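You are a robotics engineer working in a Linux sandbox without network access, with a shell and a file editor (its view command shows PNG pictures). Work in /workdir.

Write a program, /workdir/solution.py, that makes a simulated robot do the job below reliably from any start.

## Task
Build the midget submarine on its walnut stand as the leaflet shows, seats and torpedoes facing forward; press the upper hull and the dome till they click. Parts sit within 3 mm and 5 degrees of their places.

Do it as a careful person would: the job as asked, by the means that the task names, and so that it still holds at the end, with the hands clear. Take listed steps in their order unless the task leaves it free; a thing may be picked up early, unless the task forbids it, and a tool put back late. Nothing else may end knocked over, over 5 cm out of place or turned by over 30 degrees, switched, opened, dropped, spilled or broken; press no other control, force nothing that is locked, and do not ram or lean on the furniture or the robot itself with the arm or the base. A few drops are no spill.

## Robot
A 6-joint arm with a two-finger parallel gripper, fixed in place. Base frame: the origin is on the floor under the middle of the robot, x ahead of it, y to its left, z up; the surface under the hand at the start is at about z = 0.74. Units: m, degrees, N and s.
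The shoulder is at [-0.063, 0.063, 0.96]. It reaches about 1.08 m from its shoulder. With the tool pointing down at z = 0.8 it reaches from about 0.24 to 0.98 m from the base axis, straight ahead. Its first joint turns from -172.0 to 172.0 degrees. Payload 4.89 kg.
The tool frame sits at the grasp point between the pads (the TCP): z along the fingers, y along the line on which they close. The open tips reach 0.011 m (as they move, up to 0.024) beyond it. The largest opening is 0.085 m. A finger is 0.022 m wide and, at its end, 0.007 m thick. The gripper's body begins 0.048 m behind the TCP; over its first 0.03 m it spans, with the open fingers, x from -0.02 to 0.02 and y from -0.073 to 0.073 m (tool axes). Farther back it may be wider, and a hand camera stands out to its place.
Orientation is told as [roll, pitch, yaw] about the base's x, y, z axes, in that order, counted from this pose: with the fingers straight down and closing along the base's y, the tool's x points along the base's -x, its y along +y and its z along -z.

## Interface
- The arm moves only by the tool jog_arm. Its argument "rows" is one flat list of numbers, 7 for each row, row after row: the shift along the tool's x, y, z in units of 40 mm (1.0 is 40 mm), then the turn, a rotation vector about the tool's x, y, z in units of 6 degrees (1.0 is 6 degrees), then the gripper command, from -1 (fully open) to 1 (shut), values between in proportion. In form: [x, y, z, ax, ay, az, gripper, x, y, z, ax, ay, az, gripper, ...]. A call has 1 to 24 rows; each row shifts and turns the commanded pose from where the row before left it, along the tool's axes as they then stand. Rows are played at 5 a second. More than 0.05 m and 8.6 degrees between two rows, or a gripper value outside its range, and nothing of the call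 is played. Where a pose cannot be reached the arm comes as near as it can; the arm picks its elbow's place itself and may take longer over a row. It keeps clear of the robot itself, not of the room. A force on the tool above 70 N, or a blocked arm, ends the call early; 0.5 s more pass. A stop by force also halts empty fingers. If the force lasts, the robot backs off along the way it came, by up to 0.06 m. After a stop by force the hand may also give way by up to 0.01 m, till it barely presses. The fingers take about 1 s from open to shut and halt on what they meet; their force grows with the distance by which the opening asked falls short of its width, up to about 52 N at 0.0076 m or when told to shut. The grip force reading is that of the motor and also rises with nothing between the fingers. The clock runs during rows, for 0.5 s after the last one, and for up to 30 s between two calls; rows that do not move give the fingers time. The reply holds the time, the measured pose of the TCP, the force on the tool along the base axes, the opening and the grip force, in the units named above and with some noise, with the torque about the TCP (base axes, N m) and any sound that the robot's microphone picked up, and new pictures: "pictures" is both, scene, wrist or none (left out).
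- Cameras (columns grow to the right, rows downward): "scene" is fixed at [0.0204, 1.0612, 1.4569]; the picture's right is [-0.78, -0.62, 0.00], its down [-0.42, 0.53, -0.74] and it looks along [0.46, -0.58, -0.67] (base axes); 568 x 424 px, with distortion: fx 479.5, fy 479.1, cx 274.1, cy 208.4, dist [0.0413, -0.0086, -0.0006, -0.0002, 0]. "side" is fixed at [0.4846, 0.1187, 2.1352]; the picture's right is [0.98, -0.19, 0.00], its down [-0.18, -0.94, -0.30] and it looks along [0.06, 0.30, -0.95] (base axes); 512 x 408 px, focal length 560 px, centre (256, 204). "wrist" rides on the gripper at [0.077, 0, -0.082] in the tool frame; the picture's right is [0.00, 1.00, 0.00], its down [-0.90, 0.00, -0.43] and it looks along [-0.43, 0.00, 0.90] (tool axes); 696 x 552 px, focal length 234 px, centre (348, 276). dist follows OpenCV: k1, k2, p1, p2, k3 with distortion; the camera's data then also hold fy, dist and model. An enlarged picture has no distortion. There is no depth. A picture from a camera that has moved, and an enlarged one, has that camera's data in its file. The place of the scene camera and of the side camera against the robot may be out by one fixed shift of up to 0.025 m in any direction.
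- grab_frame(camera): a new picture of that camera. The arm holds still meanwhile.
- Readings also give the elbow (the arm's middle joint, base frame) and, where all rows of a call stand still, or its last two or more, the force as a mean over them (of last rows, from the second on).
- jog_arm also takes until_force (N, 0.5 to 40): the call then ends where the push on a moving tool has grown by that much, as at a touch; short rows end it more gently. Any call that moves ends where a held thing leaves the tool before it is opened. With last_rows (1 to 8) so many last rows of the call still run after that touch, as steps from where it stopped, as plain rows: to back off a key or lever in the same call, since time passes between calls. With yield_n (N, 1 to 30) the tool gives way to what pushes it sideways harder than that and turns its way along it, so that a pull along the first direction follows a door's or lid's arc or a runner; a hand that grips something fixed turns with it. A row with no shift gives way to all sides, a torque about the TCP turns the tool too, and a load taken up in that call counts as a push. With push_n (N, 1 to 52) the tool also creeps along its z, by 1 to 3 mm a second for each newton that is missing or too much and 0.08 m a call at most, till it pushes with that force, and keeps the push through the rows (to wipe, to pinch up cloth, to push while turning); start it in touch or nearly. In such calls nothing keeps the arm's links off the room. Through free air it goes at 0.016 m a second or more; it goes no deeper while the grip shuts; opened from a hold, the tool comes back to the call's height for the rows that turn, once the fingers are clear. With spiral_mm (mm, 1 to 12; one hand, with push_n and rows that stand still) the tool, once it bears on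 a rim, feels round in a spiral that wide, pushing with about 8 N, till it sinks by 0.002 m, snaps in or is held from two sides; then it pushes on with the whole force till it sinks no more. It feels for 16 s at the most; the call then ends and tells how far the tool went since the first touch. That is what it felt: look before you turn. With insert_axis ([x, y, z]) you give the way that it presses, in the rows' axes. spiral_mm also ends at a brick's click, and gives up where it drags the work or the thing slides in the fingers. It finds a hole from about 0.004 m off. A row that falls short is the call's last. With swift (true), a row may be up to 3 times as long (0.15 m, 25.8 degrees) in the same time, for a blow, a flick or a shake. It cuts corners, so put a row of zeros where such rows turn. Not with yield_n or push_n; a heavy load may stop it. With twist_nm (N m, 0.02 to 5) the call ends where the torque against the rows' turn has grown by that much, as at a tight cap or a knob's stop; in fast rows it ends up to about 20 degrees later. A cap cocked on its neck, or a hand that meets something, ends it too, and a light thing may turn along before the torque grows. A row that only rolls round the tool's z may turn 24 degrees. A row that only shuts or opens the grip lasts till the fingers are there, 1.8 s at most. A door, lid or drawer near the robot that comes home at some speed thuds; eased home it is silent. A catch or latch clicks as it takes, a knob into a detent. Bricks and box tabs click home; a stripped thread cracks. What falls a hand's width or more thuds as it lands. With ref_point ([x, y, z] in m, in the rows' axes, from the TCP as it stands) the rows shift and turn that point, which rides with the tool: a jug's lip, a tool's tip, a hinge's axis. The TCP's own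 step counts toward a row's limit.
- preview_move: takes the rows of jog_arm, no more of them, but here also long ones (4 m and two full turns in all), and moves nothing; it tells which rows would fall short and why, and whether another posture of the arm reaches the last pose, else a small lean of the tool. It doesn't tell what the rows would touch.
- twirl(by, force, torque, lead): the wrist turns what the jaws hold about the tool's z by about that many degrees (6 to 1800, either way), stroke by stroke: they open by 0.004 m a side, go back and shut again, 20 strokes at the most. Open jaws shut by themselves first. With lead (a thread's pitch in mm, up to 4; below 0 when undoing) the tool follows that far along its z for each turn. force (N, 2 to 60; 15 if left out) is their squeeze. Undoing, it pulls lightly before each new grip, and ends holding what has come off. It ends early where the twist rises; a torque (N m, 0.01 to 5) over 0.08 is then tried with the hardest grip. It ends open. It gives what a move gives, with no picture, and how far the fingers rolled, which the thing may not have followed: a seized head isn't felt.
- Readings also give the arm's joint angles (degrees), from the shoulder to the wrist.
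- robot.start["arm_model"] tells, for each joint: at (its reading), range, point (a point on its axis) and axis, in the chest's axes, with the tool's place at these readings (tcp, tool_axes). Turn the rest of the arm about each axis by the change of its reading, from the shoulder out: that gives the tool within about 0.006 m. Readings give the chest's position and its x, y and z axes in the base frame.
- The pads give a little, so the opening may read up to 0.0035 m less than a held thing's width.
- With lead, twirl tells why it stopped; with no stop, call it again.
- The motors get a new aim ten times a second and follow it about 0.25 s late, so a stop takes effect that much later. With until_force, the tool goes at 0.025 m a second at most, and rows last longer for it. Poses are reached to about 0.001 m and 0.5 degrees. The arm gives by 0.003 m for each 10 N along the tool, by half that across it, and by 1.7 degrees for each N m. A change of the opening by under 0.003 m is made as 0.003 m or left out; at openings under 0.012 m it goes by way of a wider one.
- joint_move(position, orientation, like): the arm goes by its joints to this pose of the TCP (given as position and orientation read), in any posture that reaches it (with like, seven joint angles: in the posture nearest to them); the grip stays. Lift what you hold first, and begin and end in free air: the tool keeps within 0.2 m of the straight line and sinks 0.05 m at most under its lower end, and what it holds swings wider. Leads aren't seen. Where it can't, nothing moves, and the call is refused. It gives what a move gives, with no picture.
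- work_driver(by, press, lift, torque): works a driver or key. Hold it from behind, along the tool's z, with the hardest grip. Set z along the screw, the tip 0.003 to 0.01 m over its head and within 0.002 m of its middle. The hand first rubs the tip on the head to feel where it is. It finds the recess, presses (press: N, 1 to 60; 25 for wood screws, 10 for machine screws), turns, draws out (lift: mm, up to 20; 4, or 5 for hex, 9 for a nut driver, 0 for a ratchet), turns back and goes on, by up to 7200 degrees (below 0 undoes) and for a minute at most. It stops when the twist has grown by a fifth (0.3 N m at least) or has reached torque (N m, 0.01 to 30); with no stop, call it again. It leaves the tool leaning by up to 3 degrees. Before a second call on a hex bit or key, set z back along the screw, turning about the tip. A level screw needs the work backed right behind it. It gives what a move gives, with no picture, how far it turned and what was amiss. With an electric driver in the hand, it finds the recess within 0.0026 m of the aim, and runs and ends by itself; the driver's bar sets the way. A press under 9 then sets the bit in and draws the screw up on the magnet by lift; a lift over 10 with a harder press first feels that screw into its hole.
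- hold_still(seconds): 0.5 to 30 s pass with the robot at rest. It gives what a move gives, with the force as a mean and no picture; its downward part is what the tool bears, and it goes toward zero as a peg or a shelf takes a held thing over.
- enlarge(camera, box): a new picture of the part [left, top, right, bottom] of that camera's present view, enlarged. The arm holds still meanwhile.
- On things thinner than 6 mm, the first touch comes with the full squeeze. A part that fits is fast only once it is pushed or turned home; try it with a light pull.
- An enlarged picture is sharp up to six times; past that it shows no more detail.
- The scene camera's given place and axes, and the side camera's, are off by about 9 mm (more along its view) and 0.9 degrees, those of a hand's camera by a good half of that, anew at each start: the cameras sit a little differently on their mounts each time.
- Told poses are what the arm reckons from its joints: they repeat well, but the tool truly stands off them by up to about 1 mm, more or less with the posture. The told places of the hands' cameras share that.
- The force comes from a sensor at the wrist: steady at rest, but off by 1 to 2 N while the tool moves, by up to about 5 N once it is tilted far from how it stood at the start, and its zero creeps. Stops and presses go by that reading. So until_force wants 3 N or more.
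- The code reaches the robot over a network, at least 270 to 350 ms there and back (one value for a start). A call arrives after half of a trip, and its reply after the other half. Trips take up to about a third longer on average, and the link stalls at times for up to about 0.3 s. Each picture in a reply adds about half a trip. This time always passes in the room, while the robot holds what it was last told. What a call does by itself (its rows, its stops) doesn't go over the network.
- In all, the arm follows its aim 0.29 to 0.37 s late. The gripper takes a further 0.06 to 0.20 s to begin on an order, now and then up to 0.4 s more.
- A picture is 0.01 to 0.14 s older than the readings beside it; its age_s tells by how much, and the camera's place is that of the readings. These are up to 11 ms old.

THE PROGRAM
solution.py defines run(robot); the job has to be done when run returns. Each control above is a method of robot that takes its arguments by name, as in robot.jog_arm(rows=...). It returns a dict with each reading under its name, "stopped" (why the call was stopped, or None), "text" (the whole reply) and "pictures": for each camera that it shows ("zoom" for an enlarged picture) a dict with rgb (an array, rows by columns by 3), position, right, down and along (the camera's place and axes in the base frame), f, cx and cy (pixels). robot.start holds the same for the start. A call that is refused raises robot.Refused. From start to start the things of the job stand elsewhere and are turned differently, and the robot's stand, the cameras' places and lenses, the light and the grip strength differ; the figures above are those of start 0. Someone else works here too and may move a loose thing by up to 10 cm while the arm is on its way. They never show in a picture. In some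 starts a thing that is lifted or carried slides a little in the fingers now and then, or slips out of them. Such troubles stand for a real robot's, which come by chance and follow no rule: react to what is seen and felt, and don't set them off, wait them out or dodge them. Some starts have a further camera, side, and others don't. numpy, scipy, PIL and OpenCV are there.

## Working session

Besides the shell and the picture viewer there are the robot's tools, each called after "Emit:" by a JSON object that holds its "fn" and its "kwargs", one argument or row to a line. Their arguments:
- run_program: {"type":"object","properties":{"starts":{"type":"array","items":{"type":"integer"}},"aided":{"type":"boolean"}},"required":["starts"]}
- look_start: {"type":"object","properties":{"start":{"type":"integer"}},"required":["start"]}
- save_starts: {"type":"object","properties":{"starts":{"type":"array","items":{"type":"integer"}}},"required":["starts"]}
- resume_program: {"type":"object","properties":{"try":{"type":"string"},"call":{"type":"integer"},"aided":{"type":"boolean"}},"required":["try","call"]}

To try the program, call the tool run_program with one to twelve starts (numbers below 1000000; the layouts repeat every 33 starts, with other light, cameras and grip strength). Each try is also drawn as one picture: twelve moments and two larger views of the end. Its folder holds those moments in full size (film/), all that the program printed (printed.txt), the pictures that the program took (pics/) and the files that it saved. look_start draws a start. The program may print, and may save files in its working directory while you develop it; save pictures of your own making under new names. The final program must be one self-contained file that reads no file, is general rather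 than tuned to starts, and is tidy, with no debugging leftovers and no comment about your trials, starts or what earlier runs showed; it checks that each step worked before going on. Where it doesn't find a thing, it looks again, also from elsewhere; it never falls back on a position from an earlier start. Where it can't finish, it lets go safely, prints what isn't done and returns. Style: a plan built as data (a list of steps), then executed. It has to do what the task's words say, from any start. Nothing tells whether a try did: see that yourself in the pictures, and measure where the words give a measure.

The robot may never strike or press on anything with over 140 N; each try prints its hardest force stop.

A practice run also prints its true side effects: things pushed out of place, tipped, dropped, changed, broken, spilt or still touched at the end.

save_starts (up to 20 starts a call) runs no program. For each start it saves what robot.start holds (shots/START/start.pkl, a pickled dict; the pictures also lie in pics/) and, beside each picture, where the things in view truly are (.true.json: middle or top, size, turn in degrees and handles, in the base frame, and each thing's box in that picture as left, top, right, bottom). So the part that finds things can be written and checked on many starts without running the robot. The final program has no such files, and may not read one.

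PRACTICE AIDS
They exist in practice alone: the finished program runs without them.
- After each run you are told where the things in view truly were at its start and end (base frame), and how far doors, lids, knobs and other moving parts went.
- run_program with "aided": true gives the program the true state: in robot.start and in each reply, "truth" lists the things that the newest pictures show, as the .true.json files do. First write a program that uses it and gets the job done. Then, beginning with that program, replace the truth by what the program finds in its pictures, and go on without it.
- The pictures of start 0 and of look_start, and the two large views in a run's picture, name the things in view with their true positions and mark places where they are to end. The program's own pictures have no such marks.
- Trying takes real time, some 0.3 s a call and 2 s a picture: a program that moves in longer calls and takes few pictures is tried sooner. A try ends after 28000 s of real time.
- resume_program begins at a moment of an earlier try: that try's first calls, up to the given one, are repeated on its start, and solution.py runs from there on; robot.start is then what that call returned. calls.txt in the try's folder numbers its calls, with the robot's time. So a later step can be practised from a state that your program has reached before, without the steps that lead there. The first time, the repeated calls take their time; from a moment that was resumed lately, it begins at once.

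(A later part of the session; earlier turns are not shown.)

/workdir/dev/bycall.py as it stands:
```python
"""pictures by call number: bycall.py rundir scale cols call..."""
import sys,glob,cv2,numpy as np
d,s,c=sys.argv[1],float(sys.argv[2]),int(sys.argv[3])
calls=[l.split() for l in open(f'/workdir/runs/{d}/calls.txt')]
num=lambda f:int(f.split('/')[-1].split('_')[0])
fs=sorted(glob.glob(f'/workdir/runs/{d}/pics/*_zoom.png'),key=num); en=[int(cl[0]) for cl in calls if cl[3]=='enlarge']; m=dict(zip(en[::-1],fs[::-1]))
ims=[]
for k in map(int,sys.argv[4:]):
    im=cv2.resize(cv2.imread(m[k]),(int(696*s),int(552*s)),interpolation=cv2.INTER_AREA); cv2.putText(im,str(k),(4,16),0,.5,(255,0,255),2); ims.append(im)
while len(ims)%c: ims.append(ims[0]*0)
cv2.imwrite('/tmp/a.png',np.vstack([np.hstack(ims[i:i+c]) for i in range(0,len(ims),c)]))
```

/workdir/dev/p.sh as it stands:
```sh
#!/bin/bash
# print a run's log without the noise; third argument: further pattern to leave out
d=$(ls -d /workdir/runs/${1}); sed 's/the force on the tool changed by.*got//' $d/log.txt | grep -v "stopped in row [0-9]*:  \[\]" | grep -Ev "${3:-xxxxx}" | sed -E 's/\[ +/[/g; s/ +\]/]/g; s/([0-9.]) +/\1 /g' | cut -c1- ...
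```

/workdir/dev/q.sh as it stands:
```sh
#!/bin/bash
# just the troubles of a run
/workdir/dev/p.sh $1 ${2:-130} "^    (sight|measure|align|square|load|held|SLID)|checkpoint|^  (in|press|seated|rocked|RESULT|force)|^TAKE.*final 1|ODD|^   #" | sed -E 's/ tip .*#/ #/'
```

Emit:
{"fn": "run_program", "kwargs": {
  "starts": [6008,6011,6014,6017,6020,6023,6026,6029]
}}

```text
start 6008: the program ran to its end; ended at 2418 s after 1085 calls; force stops 0; side effects: none; picture: runs/038_start6008/film.png
truly, at the start (base frame, m): lower hull middle [0.376, 0.494, 0.77], turned -45.0 degrees; blue electric motor middle [0.52, 0.779, 0.76], turned 174.0 degrees; green diesel engine middle [0.488, 0.559, 0.764], turned 134.0 degrees; cream bulkhead middle [0.518, 0.723, 0.766], turned -45.0 degrees; crew seat middle [0.374, 0.699, 0.764], turned -19.0 degrees; red battery bank middle [0.425, 0.589, 0.762], turned 164.0 degrees; cream bulkhead middle [0.468, 0.772, 0.766], turned -45.0 degrees; crew seat middle [0.567, 0.621, 0.764], turned -112.0 degrees; red battery bank middle [0.4, 0.659, 0.762], turned -39.0 degrees; conning tower middle [0.803, 0.338, 0.769], turned 89.0 degrees; silver periscope middle [0.85, 0.284, 0.785], turned -45.0 degrees; black air mast middle [0.943, 0.353, 0.762], turned -63.0 degrees; bow casing middle [0.785, 0.244, 0.756], turned -12.0 degrees; tail fin middle [0.717, 0.331, 0.767], turned -43.0 degrees; ring propeller middle [0.847, 0.205, 0.764], turned 128.0 degrees; red-nosed torpedo middle [0.619, 0.621, 0.765], turned -45.0 degrees
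truly, at the end (base frame, m): lower hull middle [0.616, 0.471, 0.808], turned -45.0 degrees; blue electric motor middle [0.572, 0.515, 0.824], turned 135.0 degrees; green diesel engine middle [0.595, 0.492, 0.823], turned 135.0 degrees; cream bulkhead middle [0.611, 0.476, 0.825], turned -45.0 degrees; crew seat middle [0.641, 0.446, 0.824], turned -45.0 degrees; red battery bank middle [0.666, 0.421, 0.822], turned 135.0 degrees; cream bulkhead middle [0.652, 0.435, 0.825], turned -45.0 degrees; crew seat middle [0.623, 0.464, 0.824], turned -45.0 degrees; red battery bank middle [0.688, 0.399, 0.822], turned -45.0 degrees; conning tower middle [0.803, 0.338, 0.769], turned 89.0 degrees; silver periscope middle [0.85, 0.284, 0.785], turned -45.0 degrees; black air mast middle [0.943, 0.353, 0.762], turned -63.0 degrees; bow casing middle [0.785, 0.244, 0.756], turned -12.0 degrees; tail fin middle [0.717, 0.331, 0.767], turned -43.0 degrees; ring propeller middle [0.847, 0.205, 0.764], turned 128.0 degrees; red-nosed torpedo middle [0.619, 0.621, 0.765], turned -45.0 degrees

start 6011: the program ran to its end; ended at 2850 s after 1342 calls; force stops 0; side effects: none; picture: runs/038_start6011/film.png
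truly, at the start (base frame, m): lower hull middle [0.305, 0.564, 0.77], turned -45.0 degrees; blue electric motor middle [0.423, 0.817, 0.764], turned -89.0 degrees; green diesel engine middle [0.265, 0.777, 0.764], turned -130.0 degrees; cream bulkhead middle [0.447, 0.793, 0.766], turned -45.0 degrees; crew seat middle [0.4, 0.641, 0.764], turned -92.0 degrees; red battery bank middle [0.359, 0.667, 0.762], turned -156.0 degrees; cream bulkhead middle [0.397, 0.843, 0.766], turned -45.0 degrees; crew seat middle [0.422, 0.743, 0.764], turned -27.0 degrees; red battery bank middle [0.322, 0.718, 0.762], turned -155.0 degrees; conning tower middle [0.672, 0.285, 0.769], turned -45.0 degrees; silver periscope middle [0.779, 0.355, 0.785], turned -45.0 degrees; black air mast middle [0.731, 0.204, 0.772], turned 33.0 degrees; bow casing middle [0.853, 0.377, 0.756], turned 57.0 degrees; tail fin middle [0.68, 0.42, 0.767], turned 111.0 degrees; ring propeller middle [0.677, 0.355, 0.764], turned -57.0 degrees; red-nosed torpedo middle [0.549, 0.692, 0.765], turned -45.0 degrees
truly, at the end (base frame, m): lower hull middle [0.544, 0.541, 0.807], turned -45.0 degrees; blue electric motor middle [0.5, 0.586, 0.823], turned -45.0 degrees; green diesel engine middle [0.523, 0.562, 0.823], turned -45.0 degrees; cream bulkhead middle [0.54, 0.546, 0.825], turned 135.0 degrees; crew seat middle [0.551, 0.534, 0.823], turned -45.0 degrees; red battery bank middle [0.594, 0.491, 0.822], turned 135.0 degrees; cream bulkhead middle [0.581, 0.505, 0.825], turned -45.0 degrees; crew seat middle [0.569, 0.517, 0.823], turned -45.0 degrees; red battery bank middle [0.616, 0.469, 0.821], turned 135.0 degrees; conning tower middle [0.557, 0.528, 0.867], turned -45.0 degrees; silver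 periscope middle [0.702, 0.507, 0.756], turned 38.0 degrees; black air mast middle [0.537, 0.548, 0.888], turned 23.0 degrees; bow casing middle [0.615, 0.47, 0.855], turned -45.0 degrees; tail fin middle [0.455, 0.631, 0.856], turned -45.0 degrees; ring propeller middle [0.678, 0.355, 0.764], turned -57.0 degrees; red-nosed torpedo middle [0.549, 0.692, 0.765], turned -45.0 degrees

start 6014: the program ran to its end; ended at 4797 s after 1905 calls; force stops 0; side effects: sub wall0 on the floor; picture: runs/038_start6014/film.png
truly, at the start (base frame, m): lower hull middle [0.199, 0.529, 0.77], turned -45.0 degrees; blue electric motor middle [0.275, 0.606, 0.764], turned -103.0 degrees; green diesel engine middle [0.225, 0.675, 0.764], turned -9.0 degrees; cream bulkhead middle [0.341, 0.758, 0.766], turned -45.0 degrees; crew seat middle [0.558, 0.489, 0.764], turned -151.0 degrees; red battery bank middle [0.257, 0.767, 0.762], turned 33.0 degrees; cream bulkhead middle [0.291, 0.808, 0.766], turned -45.0 degrees; crew seat middle [0.147, 0.734, 0.764], turned -33.0 degrees; red battery bank middle [0.338, 0.646, 0.762], turned 58.0 degrees; conning tower middle [0.566, 0.25, 0.769], turned -45.0 degrees; silver periscope middle [0.673, 0.32, 0.785], turned -45.0 degrees; black air mast middle [0.708, 0.344, 0.772], turned -168.0 degrees; bow casing middle [0.569, 0.328, 0.756], turned 169.0 degrees; tail fin middle [0.524, 0.354, 0.767], turned 50.0 degrees; ring propeller middle [0.597, 0.407, 0.764], turned -94.0 degrees; red-nosed torpedo middle [0.443, 0.656, 0.765], turned -45.0 degrees
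truly, at the end (base frame, m): lower hull middle [0.44, 0.508, 0.807], turned -45.0 degrees; blue electric motor middle [0.395, 0.552, 0.823], turned -45.0 degrees; green diesel engine middle [0.418, 0.529, 0.823], turned -45.0 degrees; cream bulkhead middle [-0.028, 0.272, 0.002], turned 79.0 degrees; crew seat middle [0.447, 0.501, 0.823], turned -45.0 degrees; red battery bank middle [0.512, 0.436, 0.821], turned -45.0 degrees; cream bulkhead middle [0.435, 0.513, 0.825], turned -45.0 degrees; crew seat middle [0.465, 0.484, 0.823], turned -45.0 degrees; red battery bank middle [0.49, 0.458, 0.822], turned -45.0 degrees; conning tower middle [0.566, 0.25, 0.769], turned -45.0 degrees; silver periscope middle [0.673, 0.32, 0.785], turned -45.0 degrees; black air mast middle [0.708, 0.344, 0.772], turned -168.0 degrees; bow casing middle [0.569, 0.328, 0.756], turned 169.0 degrees; tail fin middle [0.524, 0.354, 0.767], turned 50.0 degrees; ring propeller middle [0.597, 0.407, 0.764], turned -94.0 degrees; red-nosed torpedo middle [0.439, 0.66, 0.765], turned -44.0 degrees

start 6017: the program ran to its end; ended at 1054 s after 424 calls; force stops 0; side effects: none; picture: runs/038_start6017/film.png
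truly, at the start (base frame, m): lower hull middle [0.27, 0.6, 0.77], turned -45.0 degrees; blue electric motor middle [0.416, 0.765, 0.764], turned 10.0 degrees; green diesel engine middle [0.37, 0.786, 0.764], turned 36.0 degrees; cream bulkhead middle [0.412, 0.829, 0.766], turned -45.0 degrees; crew seat middle [0.271, 0.912, 0.751], turned -67.0 degrees; red battery bank middle [0.38, 0.672, 0.762], turned -21.0 degrees; cream bulkhead middle [0.362, 0.878, 0.766], turned -45.0 degrees; crew seat middle [0.347, 0.954, 0.758], turned 172.0 degrees; red battery bank middle [0.272, 0.757, 0.762], turned 82.0 degrees; conning tower middle [0.637, 0.321, 0.769], turned -45.0 degrees; silver periscope middle [0.744, 0.39, 0.785], turned -45.0 degrees; black air mast middle [0.677, 0.469, 0.772], turned 138.0 degrees; bow casing middle [0.682, 0.36, 0.756], turned -45.0 degrees; tail fin middle [0.823, 0.372, 0.767], turned -157.0 degrees; ring propeller middle [0.47, 0.466, 0.764], turned 30.0 degrees; red-nosed torpedo middle [0.513, 0.727, 0.765], turned -45.0 degrees
truly, at the end (base frame, m): lower hull middle [0.51, 0.577, 0.807], turned -45.0 degrees; blue electric motor middle [0.466, 0.622, 0.823], turned -45.0 degrees; green diesel engine middle [0.489, 0.599, 0.823], turned -45.0 degrees; cream bulkhead middle [0.412, 0.829, 0.766], turned -45.0 degrees; crew seat middle [0.321, 0.58, 0.761], turned -75.0 degrees; red battery bank middle [0.56, 0.527, 0.822], turned -45.0 degrees; cream bulkhead middle [0.362, 0.878, 0.766], turned -45.0 degrees; crew seat middle [0.347, 0.955, 0.758], turned 173.0 degrees; red battery bank middle [0.582, 0.505, 0.821], turned 135.0 degrees; conning tower middle [0.637, 0.321, 0.769], turned -45.0 degrees; silver periscope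 middle [0.744, 0.39, 0.785], turned -45.0 degrees; black air mast middle [0.677, 0.469, 0.772], turned 138.0 degrees; bow casing middle [0.682, 0.36, 0.756], turned -45.0 degrees; tail fin middle [0.823, 0.372, 0.767], turned -157.0 degrees; ring propeller middle [0.47, 0.466, 0.764], turned 30.0 degrees; red-nosed torpedo middle [0.513, 0.727, 0.765], turned -45.0 degrees

start 6020: the program ran to its end; ended at 1698 s after 711 calls; force stops 0; side effects: none; picture: runs/038_start6020/film.png
truly, at the start (base frame, m): lower hull middle [0.27, 0.6, 0.77], turned -45.0 degrees; blue electric motor middle [0.382, 0.704, 0.764], turned 62.0 degrees; green diesel engine middle [0.297, 0.717, 0.764], turned -57.0 degrees; cream bulkhead middle [0.412, 0.829, 0.766], turned -45.0 degrees; crew seat middle [0.278, 0.858, 0.764], turned -56.0 degrees; red battery bank middle [0.385, 0.849, 0.762], turned -50.0 degrees; cream bulkhead middle [0.362, 0.878, 0.766], turned -45.0 degrees; crew seat middle [0.307, 0.888, 0.764], turned 39.0 degrees; red battery bank middle [0.202, 0.836, 0.754], turned 113.0 degrees; conning tower middle [0.637, 0.321, 0.769], turned -45.0 degrees; silver periscope middle [0.744, 0.39, 0.785], turned -45.0 degrees; black air mast middle [0.825, 0.407, 0.772], turned -63.0 degrees; bow casing middle [0.712, 0.238, 0.756], turned -176.0 degrees; tail fin middle [0.602, 0.4, 0.767], turned -31.0 degrees; ring propeller middle [0.786, 0.487, 0.764], turned 144.0 degrees; red-nosed torpedo middle [0.513, 0.727, 0.765], turned -45.0 degrees
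truly, at the end (base frame, m): lower hull middle [0.509, 0.575, 0.807], turned -45.0 degrees; blue electric motor middle [0.465, 0.619, 0.823], turned 135.0 degrees; green diesel engine middle [0.488, 0.596, 0.823], turned -45.0 degrees; cream bulkhead middle [0.505, 0.58, 0.825], turned -45.0 degrees; crew seat middle [0.517, 0.568, 0.823], turned -45.0 degrees; red battery bank middle [0.56, 0.525, 0.822], turned -45.0 degrees; cream bulkhead middle [0.546, 0.539, 0.825], turned -45.0 degrees; crew seat middle [0.534, 0.55, 0.823], turned -45.0 degrees; red battery bank middle [0.582, 0.503, 0.821], turned -45.0 degrees; conning tower middle [0.523, 0.562, 0.867], turned -45.0 degrees; silver periscope middle [0.542, 0.543, 0.901], turned -47.0 degrees; black air mast middle [0.503, 0.583, 0.888], turned -62.0 degrees; bow casing middle [0.581, 0.504, 0.855], turned -45.0 degrees; tail fin middle [0.419, 0.665, 0.856], turned -45.0 degrees; ring propeller middle [0.394, 0.69, 0.818], turned 135.0 degrees; red-nosed torpedo middle [0.489, 0.528, 0.806], turned -45.0 degrees

start 6023: the program ran to its end; ended at 2654 s after 1123 calls; force stops 0; side effects: none; picture: runs/038_start6023/film.png
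truly, at the start (base frame, m): lower hull middle [0.235, 0.494, 0.77], turned -45.0 degrees; blue electric motor middle [0.215, 0.774, 0.752], turned 161.0 degrees; green diesel engine middle [0.358, 0.834, 0.753], turned -74.0 degrees; cream bulkhead middle [0.376, 0.723, 0.766], turned -45.0 degrees; crew seat middle [0.337, 0.731, 0.764], turned 104.0 degrees; red battery bank middle [0.329, 0.66, 0.762], turned 148.0 degrees; cream bulkhead middle [0.327, 0.772, 0.766], turned -45.0 degrees; crew seat middle [0.347, 0.579, 0.764], turned -129.0 degrees; red battery bank middle [0.26, 0.624, 0.762], turned 102.0 degrees; conning tower middle [0.601, 0.215, 0.769], turned -45.0 degrees; silver periscope middle [0.709, 0.284, 0.785], turned -45.0 degrees; black air mast middle [0.8, 0.245, 0.762], turned 176.0 degrees; bow casing middle [0.456, 0.144, 0.749], turned -35.0 degrees; tail fin middle [0.607, 0.383, 0.767], turned -147.0 degrees; ring propeller middle [0.673, 0.303, 0.764], turned -153.0 degrees; red-nosed torpedo middle [0.478, 0.621, 0.765], turned -45.0 degrees
truly, at the end (base frame, m): lower hull middle [0.476, 0.469, 0.807], turned -45.0 degrees; blue electric motor middle [0.432, 0.514, 0.823], turned 135.0 degrees; green diesel engine middle [0.455, 0.49, 0.823], turned -45.0 degrees; cream bulkhead middle [0.471, 0.474, 0.825], turned -45.0 degrees; crew seat middle [0.5, 0.445, 0.823], turned -45.0 degrees; red battery bank middle [0.526, 0.419, 0.822], turned 135.0 degrees; cream bulkhead middle [0.512, 0.433, 0.825], turned -45.0 degrees; crew seat middle [0.483, 0.462, 0.823], turned -45.0 degrees; red battery bank middle [0.548, 0.398, 0.821], turned 135.0 degrees; conning tower middle [0.489, 0.456, 0.867], turned -45.0 degrees;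 silver periscope middle [0.508, 0.437, 0.901], turned -83.0 degrees; black air mast middle [0.469, 0.477, 0.888], turned 177.0 degrees; bow casing middle [0.547, 0.398, 0.855], turned -45.0 degrees; tail fin middle [0.386, 0.56, 0.856], turned -46.0 degrees; ring propeller middle [0.361, 0.585, 0.818], turned 135.0 degrees; red-nosed torpedo middle [0.455, 0.423, 0.806], turned -45.0 degrees

start 6026: the program ran to its end; ended at 2238 s after 919 calls; force stops 0; side effects: none; picture: runs/038_start6026/film.png
truly, at the start (base frame, m): lower hull middle [0.199, 0.529, 0.77], turned -45.0 degrees; blue electric motor middle [0.283, 0.587, 0.764], turned 19.0 degrees; green diesel engine middle [0.313, 0.635, 0.764], turned 80.0 degrees; cream bulkhead middle [0.341, 0.758, 0.766], turned -45.0 degrees; crew seat middle [0.352, 0.692, 0.764], turned 94.0 degrees; red battery bank middle [0.146, 0.72, 0.762], turned -76.0 degrees; cream bulkhead middle [0.291, 0.808, 0.766], turned -45.0 degrees; crew seat middle [0.209, 0.704, 0.764], turned -8.0 degrees; red battery bank middle [0.232, 0.872, 0.753], turned 51.0 degrees; conning tower middle [0.563, 0.351, 0.769], turned -127.0 degrees; silver periscope middle [0.673, 0.32, 0.785], turned -45.0 degrees; black air mast middle [0.59, 0.234, 0.772], turned -96.0 degrees; bow casing middle [0.67, 0.161, 0.749], turned -142.0 degrees; tail fin middle [0.649, 0.366, 0.767], turned 24.0 degrees; ring propeller middle [0.554, 0.257, 0.764], turned 154.0 degrees; red-nosed torpedo middle [0.443, 0.656, 0.765], turned -45.0 degrees
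truly, at the end (base frame, m): lower hull middle [0.44, 0.506, 0.807], turned -45.0 degrees; blue electric motor middle [0.395, 0.551, 0.823], turned -45.0 degrees; green diesel engine middle [0.419, 0.528, 0.823], turned 135.0 degrees; cream bulkhead middle [0.436, 0.511, 0.825], turned 135.0 degrees; crew seat middle [0.447, 0.5, 0.823], turned -45.0 degrees; red battery bank middle [0.49, 0.456, 0.822], turned -45.0 degrees; cream bulkhead middle [0.477, 0.47, 0.825], turned -45.0 degrees; crew seat middle [0.465, 0.482, 0.823], turned -45.0 degrees; red battery bank middle [0.512, 0.434, 0.821], turned 135.0 degrees; conning tower middle [0.453, 0.493, 0.867], turned -45.0 degrees; silver periscope middle [0.472, 0.474, 0.901], turned -60.0 degrees; black air mast middle [0.433, 0.514, 0.888], turned -95.0 degrees; bow casing middle [0.511, 0.435, 0.855], turned -45.0 degrees; tail fin middle [0.349, 0.596, 0.856], turned -45.0 degrees; ring propeller middle [0.324, 0.621, 0.818], turned 135.0 degrees; red-nosed torpedo middle [0.42, 0.459, 0.806], turned -45.0 degrees

start 6029: the program ran to its end; ended at 2390 s after 1006 calls; force stops 0; side effects: none; picture: runs/038_start6029/film.png
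truly, at the start (base frame, m): lower hull middle [0.204, 0.559, 0.77], turned -48.0 degrees; blue electric motor middle [0.311, 0.735, 0.764], turned 41.0 degrees; green diesel engine middle [0.25, 0.706, 0.764], turned -34.0 degrees; cream bulkhead middle [0.376, 0.793, 0.766], turned -45.0 degrees; crew seat middle [0.289, 0.873, 0.764], turned -51.0 degrees; red battery bank middle [0.359, 0.64, 0.762], turned -5.0 degrees; cream bulkhead middle [0.327, 0.843, 0.766], turned -45.0 degrees; crew seat middle [0.297, 0.659, 0.764], turned 68.0 degrees; red battery bank middle [0.231, 0.817, 0.762], turned -125.0 degrees; conning tower middle [0.601, 0.285, 0.769], turned -45.0 degrees; silver periscope middle [0.709, 0.355, 0.785], turned -45.0 degrees; black air mast middle [0.669, 0.444, 0.772], turned -154.0 degrees; bow casing middle [0.822, 0.345, 0.756], turned -12.0 degrees; tail fin middle [0.645, 0.205, 0.767], turned 5.0 degrees; ring propeller middle [0.75, 0.383, 0.764], turned -163.0 degrees; red-nosed torpedo middle [0.478, 0.692, 0.765], turned -45.0 degrees
truly, at the end (base frame, m): lower hull middle [0.475, 0.541, 0.807], turned -45.0 degrees; blue electric motor middle [0.43, 0.585, 0.823], turned -45.0 degrees; green diesel engine middle [0.453, 0.562, 0.823], turned -45.0 degrees; cream bulkhead middle [0.471, 0.546, 0.825], turned -45.0 degrees; crew seat middle [0.5, 0.516, 0.823], turned -45.0 degrees; red battery bank middle [0.525, 0.491, 0.822], turned -45.0 degrees; cream bulkhead middle [0.512, 0.505, 0.825], turned -45.0 degrees; crew seat middle [0.482, 0.534, 0.823], turned -45.0 degrees; red battery bank middle [0.548, 0.469, 0.821], turned -45.0 degrees; conning tower middle [0.488, 0.528, 0.867], turned -45.0 degrees; silver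 periscope middle [0.508, 0.509, 0.901], turned -45.0 degrees; black air mast middle [0.468, 0.548, 0.888], turned -138.0 degrees; bow casing middle [0.547, 0.47, 0.855], turned -45.0 degrees; tail fin middle [0.385, 0.631, 0.856], turned -42.0 degrees; ring propeller middle [0.359, 0.656, 0.818], turned 135.0 degrees; red-nosed torpedo middle [0.455, 0.494, 0.806], turned -45.0 degrees
```

```bash
cd /workdir; cp dev/solution_v033.py solution.py; for s in 6008 6011 6014 6017; do echo "=== $s"; dev/q.sh 038_start$s 130 | grep -v "stock taken" | head -48; done
```

```text
=== 6008
DROP nameplate at [113. -53. 60.] #70
nameplate: it slipped out of the fingers
    seek nameplate 0.68 [136. -43. 2.] tilt 89
TAKE nameplate final 0 cost 24.1 w 70.0 open 80/80 tilt 0>0 #121 t=239
nameplate: it slipped out of the fingers
    seek nameplate 0.65 [-1. -13. 31.] tilt 0
TAKE engine final 0 cost 5.7 w 35.2 open 45/45 tilt 15>14 #285 t=656
DROP engine at [-166. -68. 140.] #306
engine: it slipped out of the fingers
    seek engine 0.75 [-188. -173. 11.] tilt 90
    seek seat 0.60 [-148. 114. 15.] tilt 1
TAKE engine final 0 cost 9.7 w 35.2 open 45/45 tilt 44>44 #363 t=824
DROP battery at [-78. 31. 138.] #441
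fore battery: it slipped out of the fingers
    seek battery 0.75 [-26. -127. 13.] tilt 88
TAKE battery final 0 cost 9.5 w 27.2 open 37/37 tilt 44>45 #503 t=1154
upper hull: it slipped out of the fingers
    seek upper hull 0.64 [190. -129. 17.] tilt 0
DROP upper hull at [32. 12. 142.] #726
upper hull: it slipped out of the fingers
    seek upper hull 0.52 [46. -94. 14.] tilt 128
upper hull: there is no way to hold it
upper hull: there is no way to hold it
upper hull: there is no way to hold it
upper hull: there is no way to hold it
upper hull: there is no way to hold it
upper hull: there is no way to hold it
Not done: upper hull, tail fin, bow casing, conning tower, air mast, periscope, dome, propeller, port torpedo, starboard torpedo.
=== 6011
DROP lower hull at [-162. -87. 96.] #98
lower hull: it slipped out of the fingers
    seek lower hull 0.87 [-191. -112. 20.] tilt 0
DROP bulkhead at [-134. 95. 141.] #348
aft bulkhead: it slipped out of the fingers
    seek bulkhead 0.87 [-131. 120. 2.] tilt 89
    seek tail fin 0.70 [173. 52. 17.] tilt 0
TAKE bulkhead final 0 cost 21.5 w 31.9 open 42/42 tilt 0>0 #410 t=896
TAKE bulkhead final 0 cost 11.2 w 39.0 open 49/49 tilt 44>45 #431 t=978
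TAKE bulkhead final 0 cost 11.2 w 39.0 open 49/49 tilt 44>44 #454 t=1040
DROP tail fin at [16. 61. 163.] #576
tail fin: it slipped out of the fingers
    seek tail fin 0.84 [-32. 118. 5.] tilt 100
TAKE tail fin final 0 cost 3.1 w 34.7 open 45/-1 tilt 0>-1 #637 t=1441
bow casing: it has slid too far in the fingers
DROP air mast at [152. -8. 197.] #830
air mast: it slipped out of the fingers
    seek air mast 0.88 [183. 0. 6.] tilt 82
DROP periscope at [81. 46. 210.] #928
periscope: it slipped out of the fingers
    seek periscope 0.49 [128. 129. 6.] tilt 89
periscope: there is no way to hold it
periscope: there is no way to hold it
periscope: there is no way to hold it
periscope: there is no way to hold it
periscope: there is no way to hold it
periscope: there is no way to hold it
periscope: there is no way to hold it
Not done: periscope, dome, propeller, port torpedo, starboard torpedo.
=== 6014
DROP nameplate at [113. -52. 60.] #72
nameplate: it slipped out of the fingers
    seek nameplate 0.75 [150. -64. 12.] tilt 0
DROP battery at [-23. 50. 138.] #239
aft battery: it slipped out of the fingers
    seek battery 0.75 [-20. 119. 13.] tilt 89
TAKE battery final 0 cost 11.3 w 27.2 open 32/37 tilt 0>0 #300 t=665
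DROP bulkhead at [-215. 130. 141.] #437
aft bulkhead: it slipped out of the fingers
    seek bulkhead 0.24 [344. -208. 5.] tilt 13
    seek bulkhead 0.31 [396. -219. 10.] tilt 33
    seek bulkhead None
    seek bulkhead 0.30 [81. 40. 51.] tilt 119
    seek bulkhead 0.15 [-112. -217. 6.] tilt 43
    seek bulkhead 0.58 [-239. 378. -10.] tilt 89
fore bulkhead: there is no way to hold it
TAKE bulkhead final 0 cost 6.2 w 36.4 open 46/-1 tilt 45>-1 #693 t=1697
TAKE bulkhead final 0 cost 11.1 w 39.0 open 49/49 tilt 44>44 #714 t=1760
DROP bulkhead at [15. -6. 141.] #737
fore bulkhead: it slipped out of the fingers
    seek torpedo 0.66 [-117. 150. 14.] tilt 0
    seek bulkhead None
    seek torpedo 0.72 [-117. 150. 15.] tilt 0
    seek propeller 0.75 [174. 84. 14.] tilt 0
    seek bulkhead None
fore bulkhead: the nameplate has left its place
    seek bulkhead 0.20 [334. -208. 6.] tilt 123
    seek bulkhead 0.11 [-13. 47. 89.] tilt 2
    seek bulkhead 0.20 [-13. 47. 87.] tilt 17
    seek bulkhead None
    seek bulkhead 0.14 [-113. -217. 7.] tilt 51
    seek bulkhead None
nameplate: there is no way to hold it
    seek bulkhead None
    seek bulkhead None
nameplate: there is no way to hold it
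    seek bulkhead 0.19 [249. -209. 8.] tilt 58
    seek bulkhead None
    seek torpedo 0.66 [-117. 150. 15.] tilt 0
    seek torpedo 0.66 [113. 150. 15.] tilt 0
    seek propeller 0.86 [174. 83. 14.] tilt 0
    seek bulkhead 0.11 [351. -208. 5.] tilt 13
    seek bulkhead None
nameplate: it does not sit in its place
    seek nameplate 0.59 [0. -8. 31.] tilt 3
    seek bulkhead 0.19 [244. -208. 4.] tilt 13
    seek bulkhead 0.18 [-109. -217. 7.] tilt 41
    seek bulkhead 0.27 [-149. -208. 4.] tilt 13
=== 6017
TAKE seat final 0 cost 12.7 w 25.2 open 35/35 tilt 15>14 #242 t=536
TAKE seat final 0 cost 12.4 w 25.2 open 35/35 tilt 7>14 #262 t=593
TAKE seat final 0 cost 12.3 w 25.2 open 35/35 tilt 2>14 #284 t=656
TAKE seat final 0 cost 13.1 w 25.2 open 35/35 tilt 3>14 #305 t=717
TAKE seat final 0 cost 14.2 w 25.2 open 35/35 tilt 2>14 #326 t=777
TAKE seat final 0 cost 15.0 w 25.2 open 35/35 tilt 45>14 #353 t=849
TAKE seat final 0 cost 14.6 w 25.2 open 35/35 tilt 45>14 #382 t=929
TAKE seat final 0 cost 14.7 w 25.2 open 35/35 tilt 45>14 #411 t=1009
Not done: aft seat, fore seat, aft bulkhead, fore bulkhead, upper hull, tail fin, bow casing, conning tower, air mast, periscope, 
```

```bash
cd /workdir && dev/p.sh 038_start6017 190 | grep -A60 "before aft seat" | head -64; dev/p.sh 035_start3344 190 | grep -E "^TAKE seat|before.*seat"; python dev/bycall.py 038_start6017 0.45 4 $(grep enlarge runs/038_start6017/calls.txt | awk '$1>232 && $1<288 {printf "%s ",$1}' | cut -d' ' -f1-16)
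```

```text
== checkpoint 234 before aft seat t=516 cpu=95 mem=394
    measure seat #242: t[0. 0. 0.] r[0.01 0. -0.] sup 0.60 len 259
TAKE seat final 0 cost 12.7 w 25.2 open 35/35 tilt 15>14 tip [7. -0. 10.1] axis [0. 1. 0.] #242 t=536
    sight seat #245: t[0.03 0.09 0.08] r[0.02 0. -0.] sup 0.65 len 242
    held: op 25.3 f 49.7
    load #250 t[-0.01 0.11 -0.05] r[0.01 0.31 -0.] 0.57/140 | t[0.51 -0. -0.02] r[-0. -0.36 -0.01] 0.48/139 | t[-0.92 -0.16 0.38] r[0.12 8.27 0.07] 0.63/166 |
== checkpoint 253 before aft seat t=573 cpu=107 mem=394
    measure seat #262: t[-0. 0. 0.] r[0. 0. 0.] sup 0.63 len 254
TAKE seat final 0 cost 12.4 w 25.2 open 35/35 tilt 7>14 tip [7. -0. 10.1] axis [0. 1. 0.] #262 t=593
    sight seat #266: t[0.23 -0.17 -0.52] r[-0.05 -0. -0.02] sup 0.52 len 242
    held: op 25.3 f 49.8
    load #272 t[-0.11 -0.1 0.54] r[0.02 -0.38 0.01] 0.48/139 | t[-0.41 -0.04 -0.02] r[0.14 -0.37 0.1] 0.46/140 | t[-1.78 -0.15 0.66] r[0.42 8.38 0.33] 0.59/165 |
== checkpoint 275 before aft seat t=635 cpu=120 mem=394
    measure seat #284: t[-0.02 -0. -0.] r[0.01 0.04 -0.] sup 0.65 len 246
TAKE seat final 0 cost 12.3 w 25.2 open 35/35 tilt 2>14 tip [7. -0. 10.1] axis [0. 1. 0.] #284 t=656
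    sight seat #288: t[0.04 -0.02 -0.11] r[-0.04 -0. -0.01] sup 0.57 len 244
    held: op 25.3 f 50.1
    load #293 t[-0.05 -0.14 -0.03] r[0. 0.59 0.] 0.57/138 | t[0.46 -0.03 -0.] r[0.13 -0.06 0.03] 0.48/138 | t[-0.78 -0.13 0.48] r[0.27 8.05 0.21] 0.64/165 |
== checkpoint 296 before aft seat t=696 cpu=132 mem=394
    measure seat #305: t[-0. 0. -0.] r[0. 0. 0.] sup 0.63 len 256
TAKE seat final 0 cost 13.1 w 25.2 open 35/35 tilt 3>14 tip [7. -0. 10.1] axis [0. 1. 0.] #305 t=717
    sight seat #309: t[0.02 -0.05 -0.02] r[-0.09 -0. -0.03] sup 0.56 len 243
    held: op 25.3 f 49.7
    load #314 t[-0.13 -0.06 0.23] r[0. 0.53 0.] 0.58/139 | t[0.22 -0.03 -0.01] r[0.04 -0.12 0.02] 0.48/141 | t[-1.12 -0.2 0.45] r[0.33 8.08 0.26] 0.64/164 |
== checkpoint 317 before aft seat t=757 cpu=146 mem=394
    measure seat #326: t[-0. 0. -0.] r[0. 0. 0.] sup 0.67 len 257
TAKE seat final 0 cost 14.2 w 25.2 open 35/35 tilt 2>14 tip [7. -0. 10.1] axis [-0. -1. 0.] #326 t=777
    sight seat #329: t[-0.06 -0.08 0.16] r[-0.09 -0. -0.03] sup 0.63 len 230
    held: op 25.3 f 49.9
    load #334 t[0.08 -0.06 -0.19] r[0. -0.3 0.] 0.65/137 | t[-1.2 -0.06 0.03] r[0.02 0.5 0.03] 0.65/138 | t[-2.05 -0.01 0.37] r[0.03 0.57 0.02] 0.66/137 |
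== checkpoint 337 before aft seat t=811 cpu=158 mem=394
    measure seat #353: t[-0. 0.02 0.01] r[0.07 0.02 -0.01] sup 0.64 len 254
TAKE seat final 0 cost 15.0 w 25.2 open 35/35 tilt 45>14 tip [7. -0. 10.1] axis [0. 1. 0.] #353 t=849
    sight seat #357: t[0.03 -0.14 -0.01] r[-0.05 -0. -0.09] sup 0.51 len 243
    held: op 25.3 f 49.3
    load #362 t[-0.22 -0.03 0.59] r[0.01 0.39 0.01] 0.55/138 | t[-0.1 -0.03 -0.01] r[0.08 -0.22 0.01] 0.46/139 | t[-1.39 -0.12 0.48] r[0.22 8.19 0.14] 0.59/166 |
== checkpoint 365 before aft seat t=888 cpu=174 mem=394
    measure seat #382: t[-0.01 0. 0.01] r[0.01 0.04 -0.03] sup 0.64 len 250
TAKE seat final 0 cost 14.6 w 25.2 open 35/35 tilt 45>14 tip [7. -0. 10.1] axis [0. 1. 0.] #382 t=929
    sight seat #385: t[-0.36 -0.09 0.23] r[0.07 0. 0.12] sup 0.60 len 243
    held: op 25.3 f 49.6
    load #391 t[-0.07 -0.06 0.11] r[0.01 0.29 0.01] 0.52/138 | t[0.29 -0.04 -0.] r[0.06 -0.11 -0.] 0.46/139 | t[-1. -0.12 0.4] r[0.19 8.4 0.13] 0.55/165 |
== checkpoint 394 before aft seat t=968 cpu=192 mem=394
    measure seat #411: t[0.01 -0.01 -0.] r[-0.02 -0.04 -0.] sup 0.65 len 255
TAKE seat final 0 cost 14.7 w 25.2 open 35/35 tilt 45>14 tip [7. -0. 10.1] axis [-0. -1. 0.] #411 t=1009
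    sight seat #415: t[0. 0.04 -0.02] r[0.04 -0. 0.07] sup 0.67 len 229
    held: op 25.3 f 50.1
    load #420 t[0.02 -0.18 -0.02] r[0. -0.22 0.] 0.64/137 | t[-0.71 -0.18 0.02] r[-0. 0.4 0.04] 0.63/137 | t[-1.81 -0.16 0.08] r[0.08 2. 0.] 0.63/138 |
Not done: aft seat, fore seat, aft bulkhead, fore bulkhead, upper hull, tail fin, bow casing, conning tower, air mast, periscope, dome, propeller, port torpedo, starboard torpedo.
== checkpoint 387 before aft seat t=874 cpu=164 mem=540
TAKE seat final 0 cost 12.7 w 25.2 open 35/35 tilt 15>14 tip [6.8 -0. 10.1] axis [0. 1. 0.] #395 t=892
== checkpoint 406 before aft seat t=931 cpu=175 mem=540
TAKE seat final 1 cost 7.6 w 21.1 open 31/27 tilt 29>60 tip [4.1 0. 26.6] axis [0. -1. 0.] #414 t=948
== checkpoint 434 before fore seat t=1006 cpu=188 mem=540
TAKE seat final 0 cost 8.9 w 21.1 open 31/31 tilt 18>45 tip [-0. 0.2 8.5] axis [1. 0. 0.] #442 t=1022
== checkpoint 454 before fore seat t=1061 cpu=200 mem=540
TAKE seat final 1 cost 1.0 w 21.1 open 31/27 tilt 0>0 tip [-0.5 0. 16.2] axis [0. -1. 0.] #458 t=1069
```

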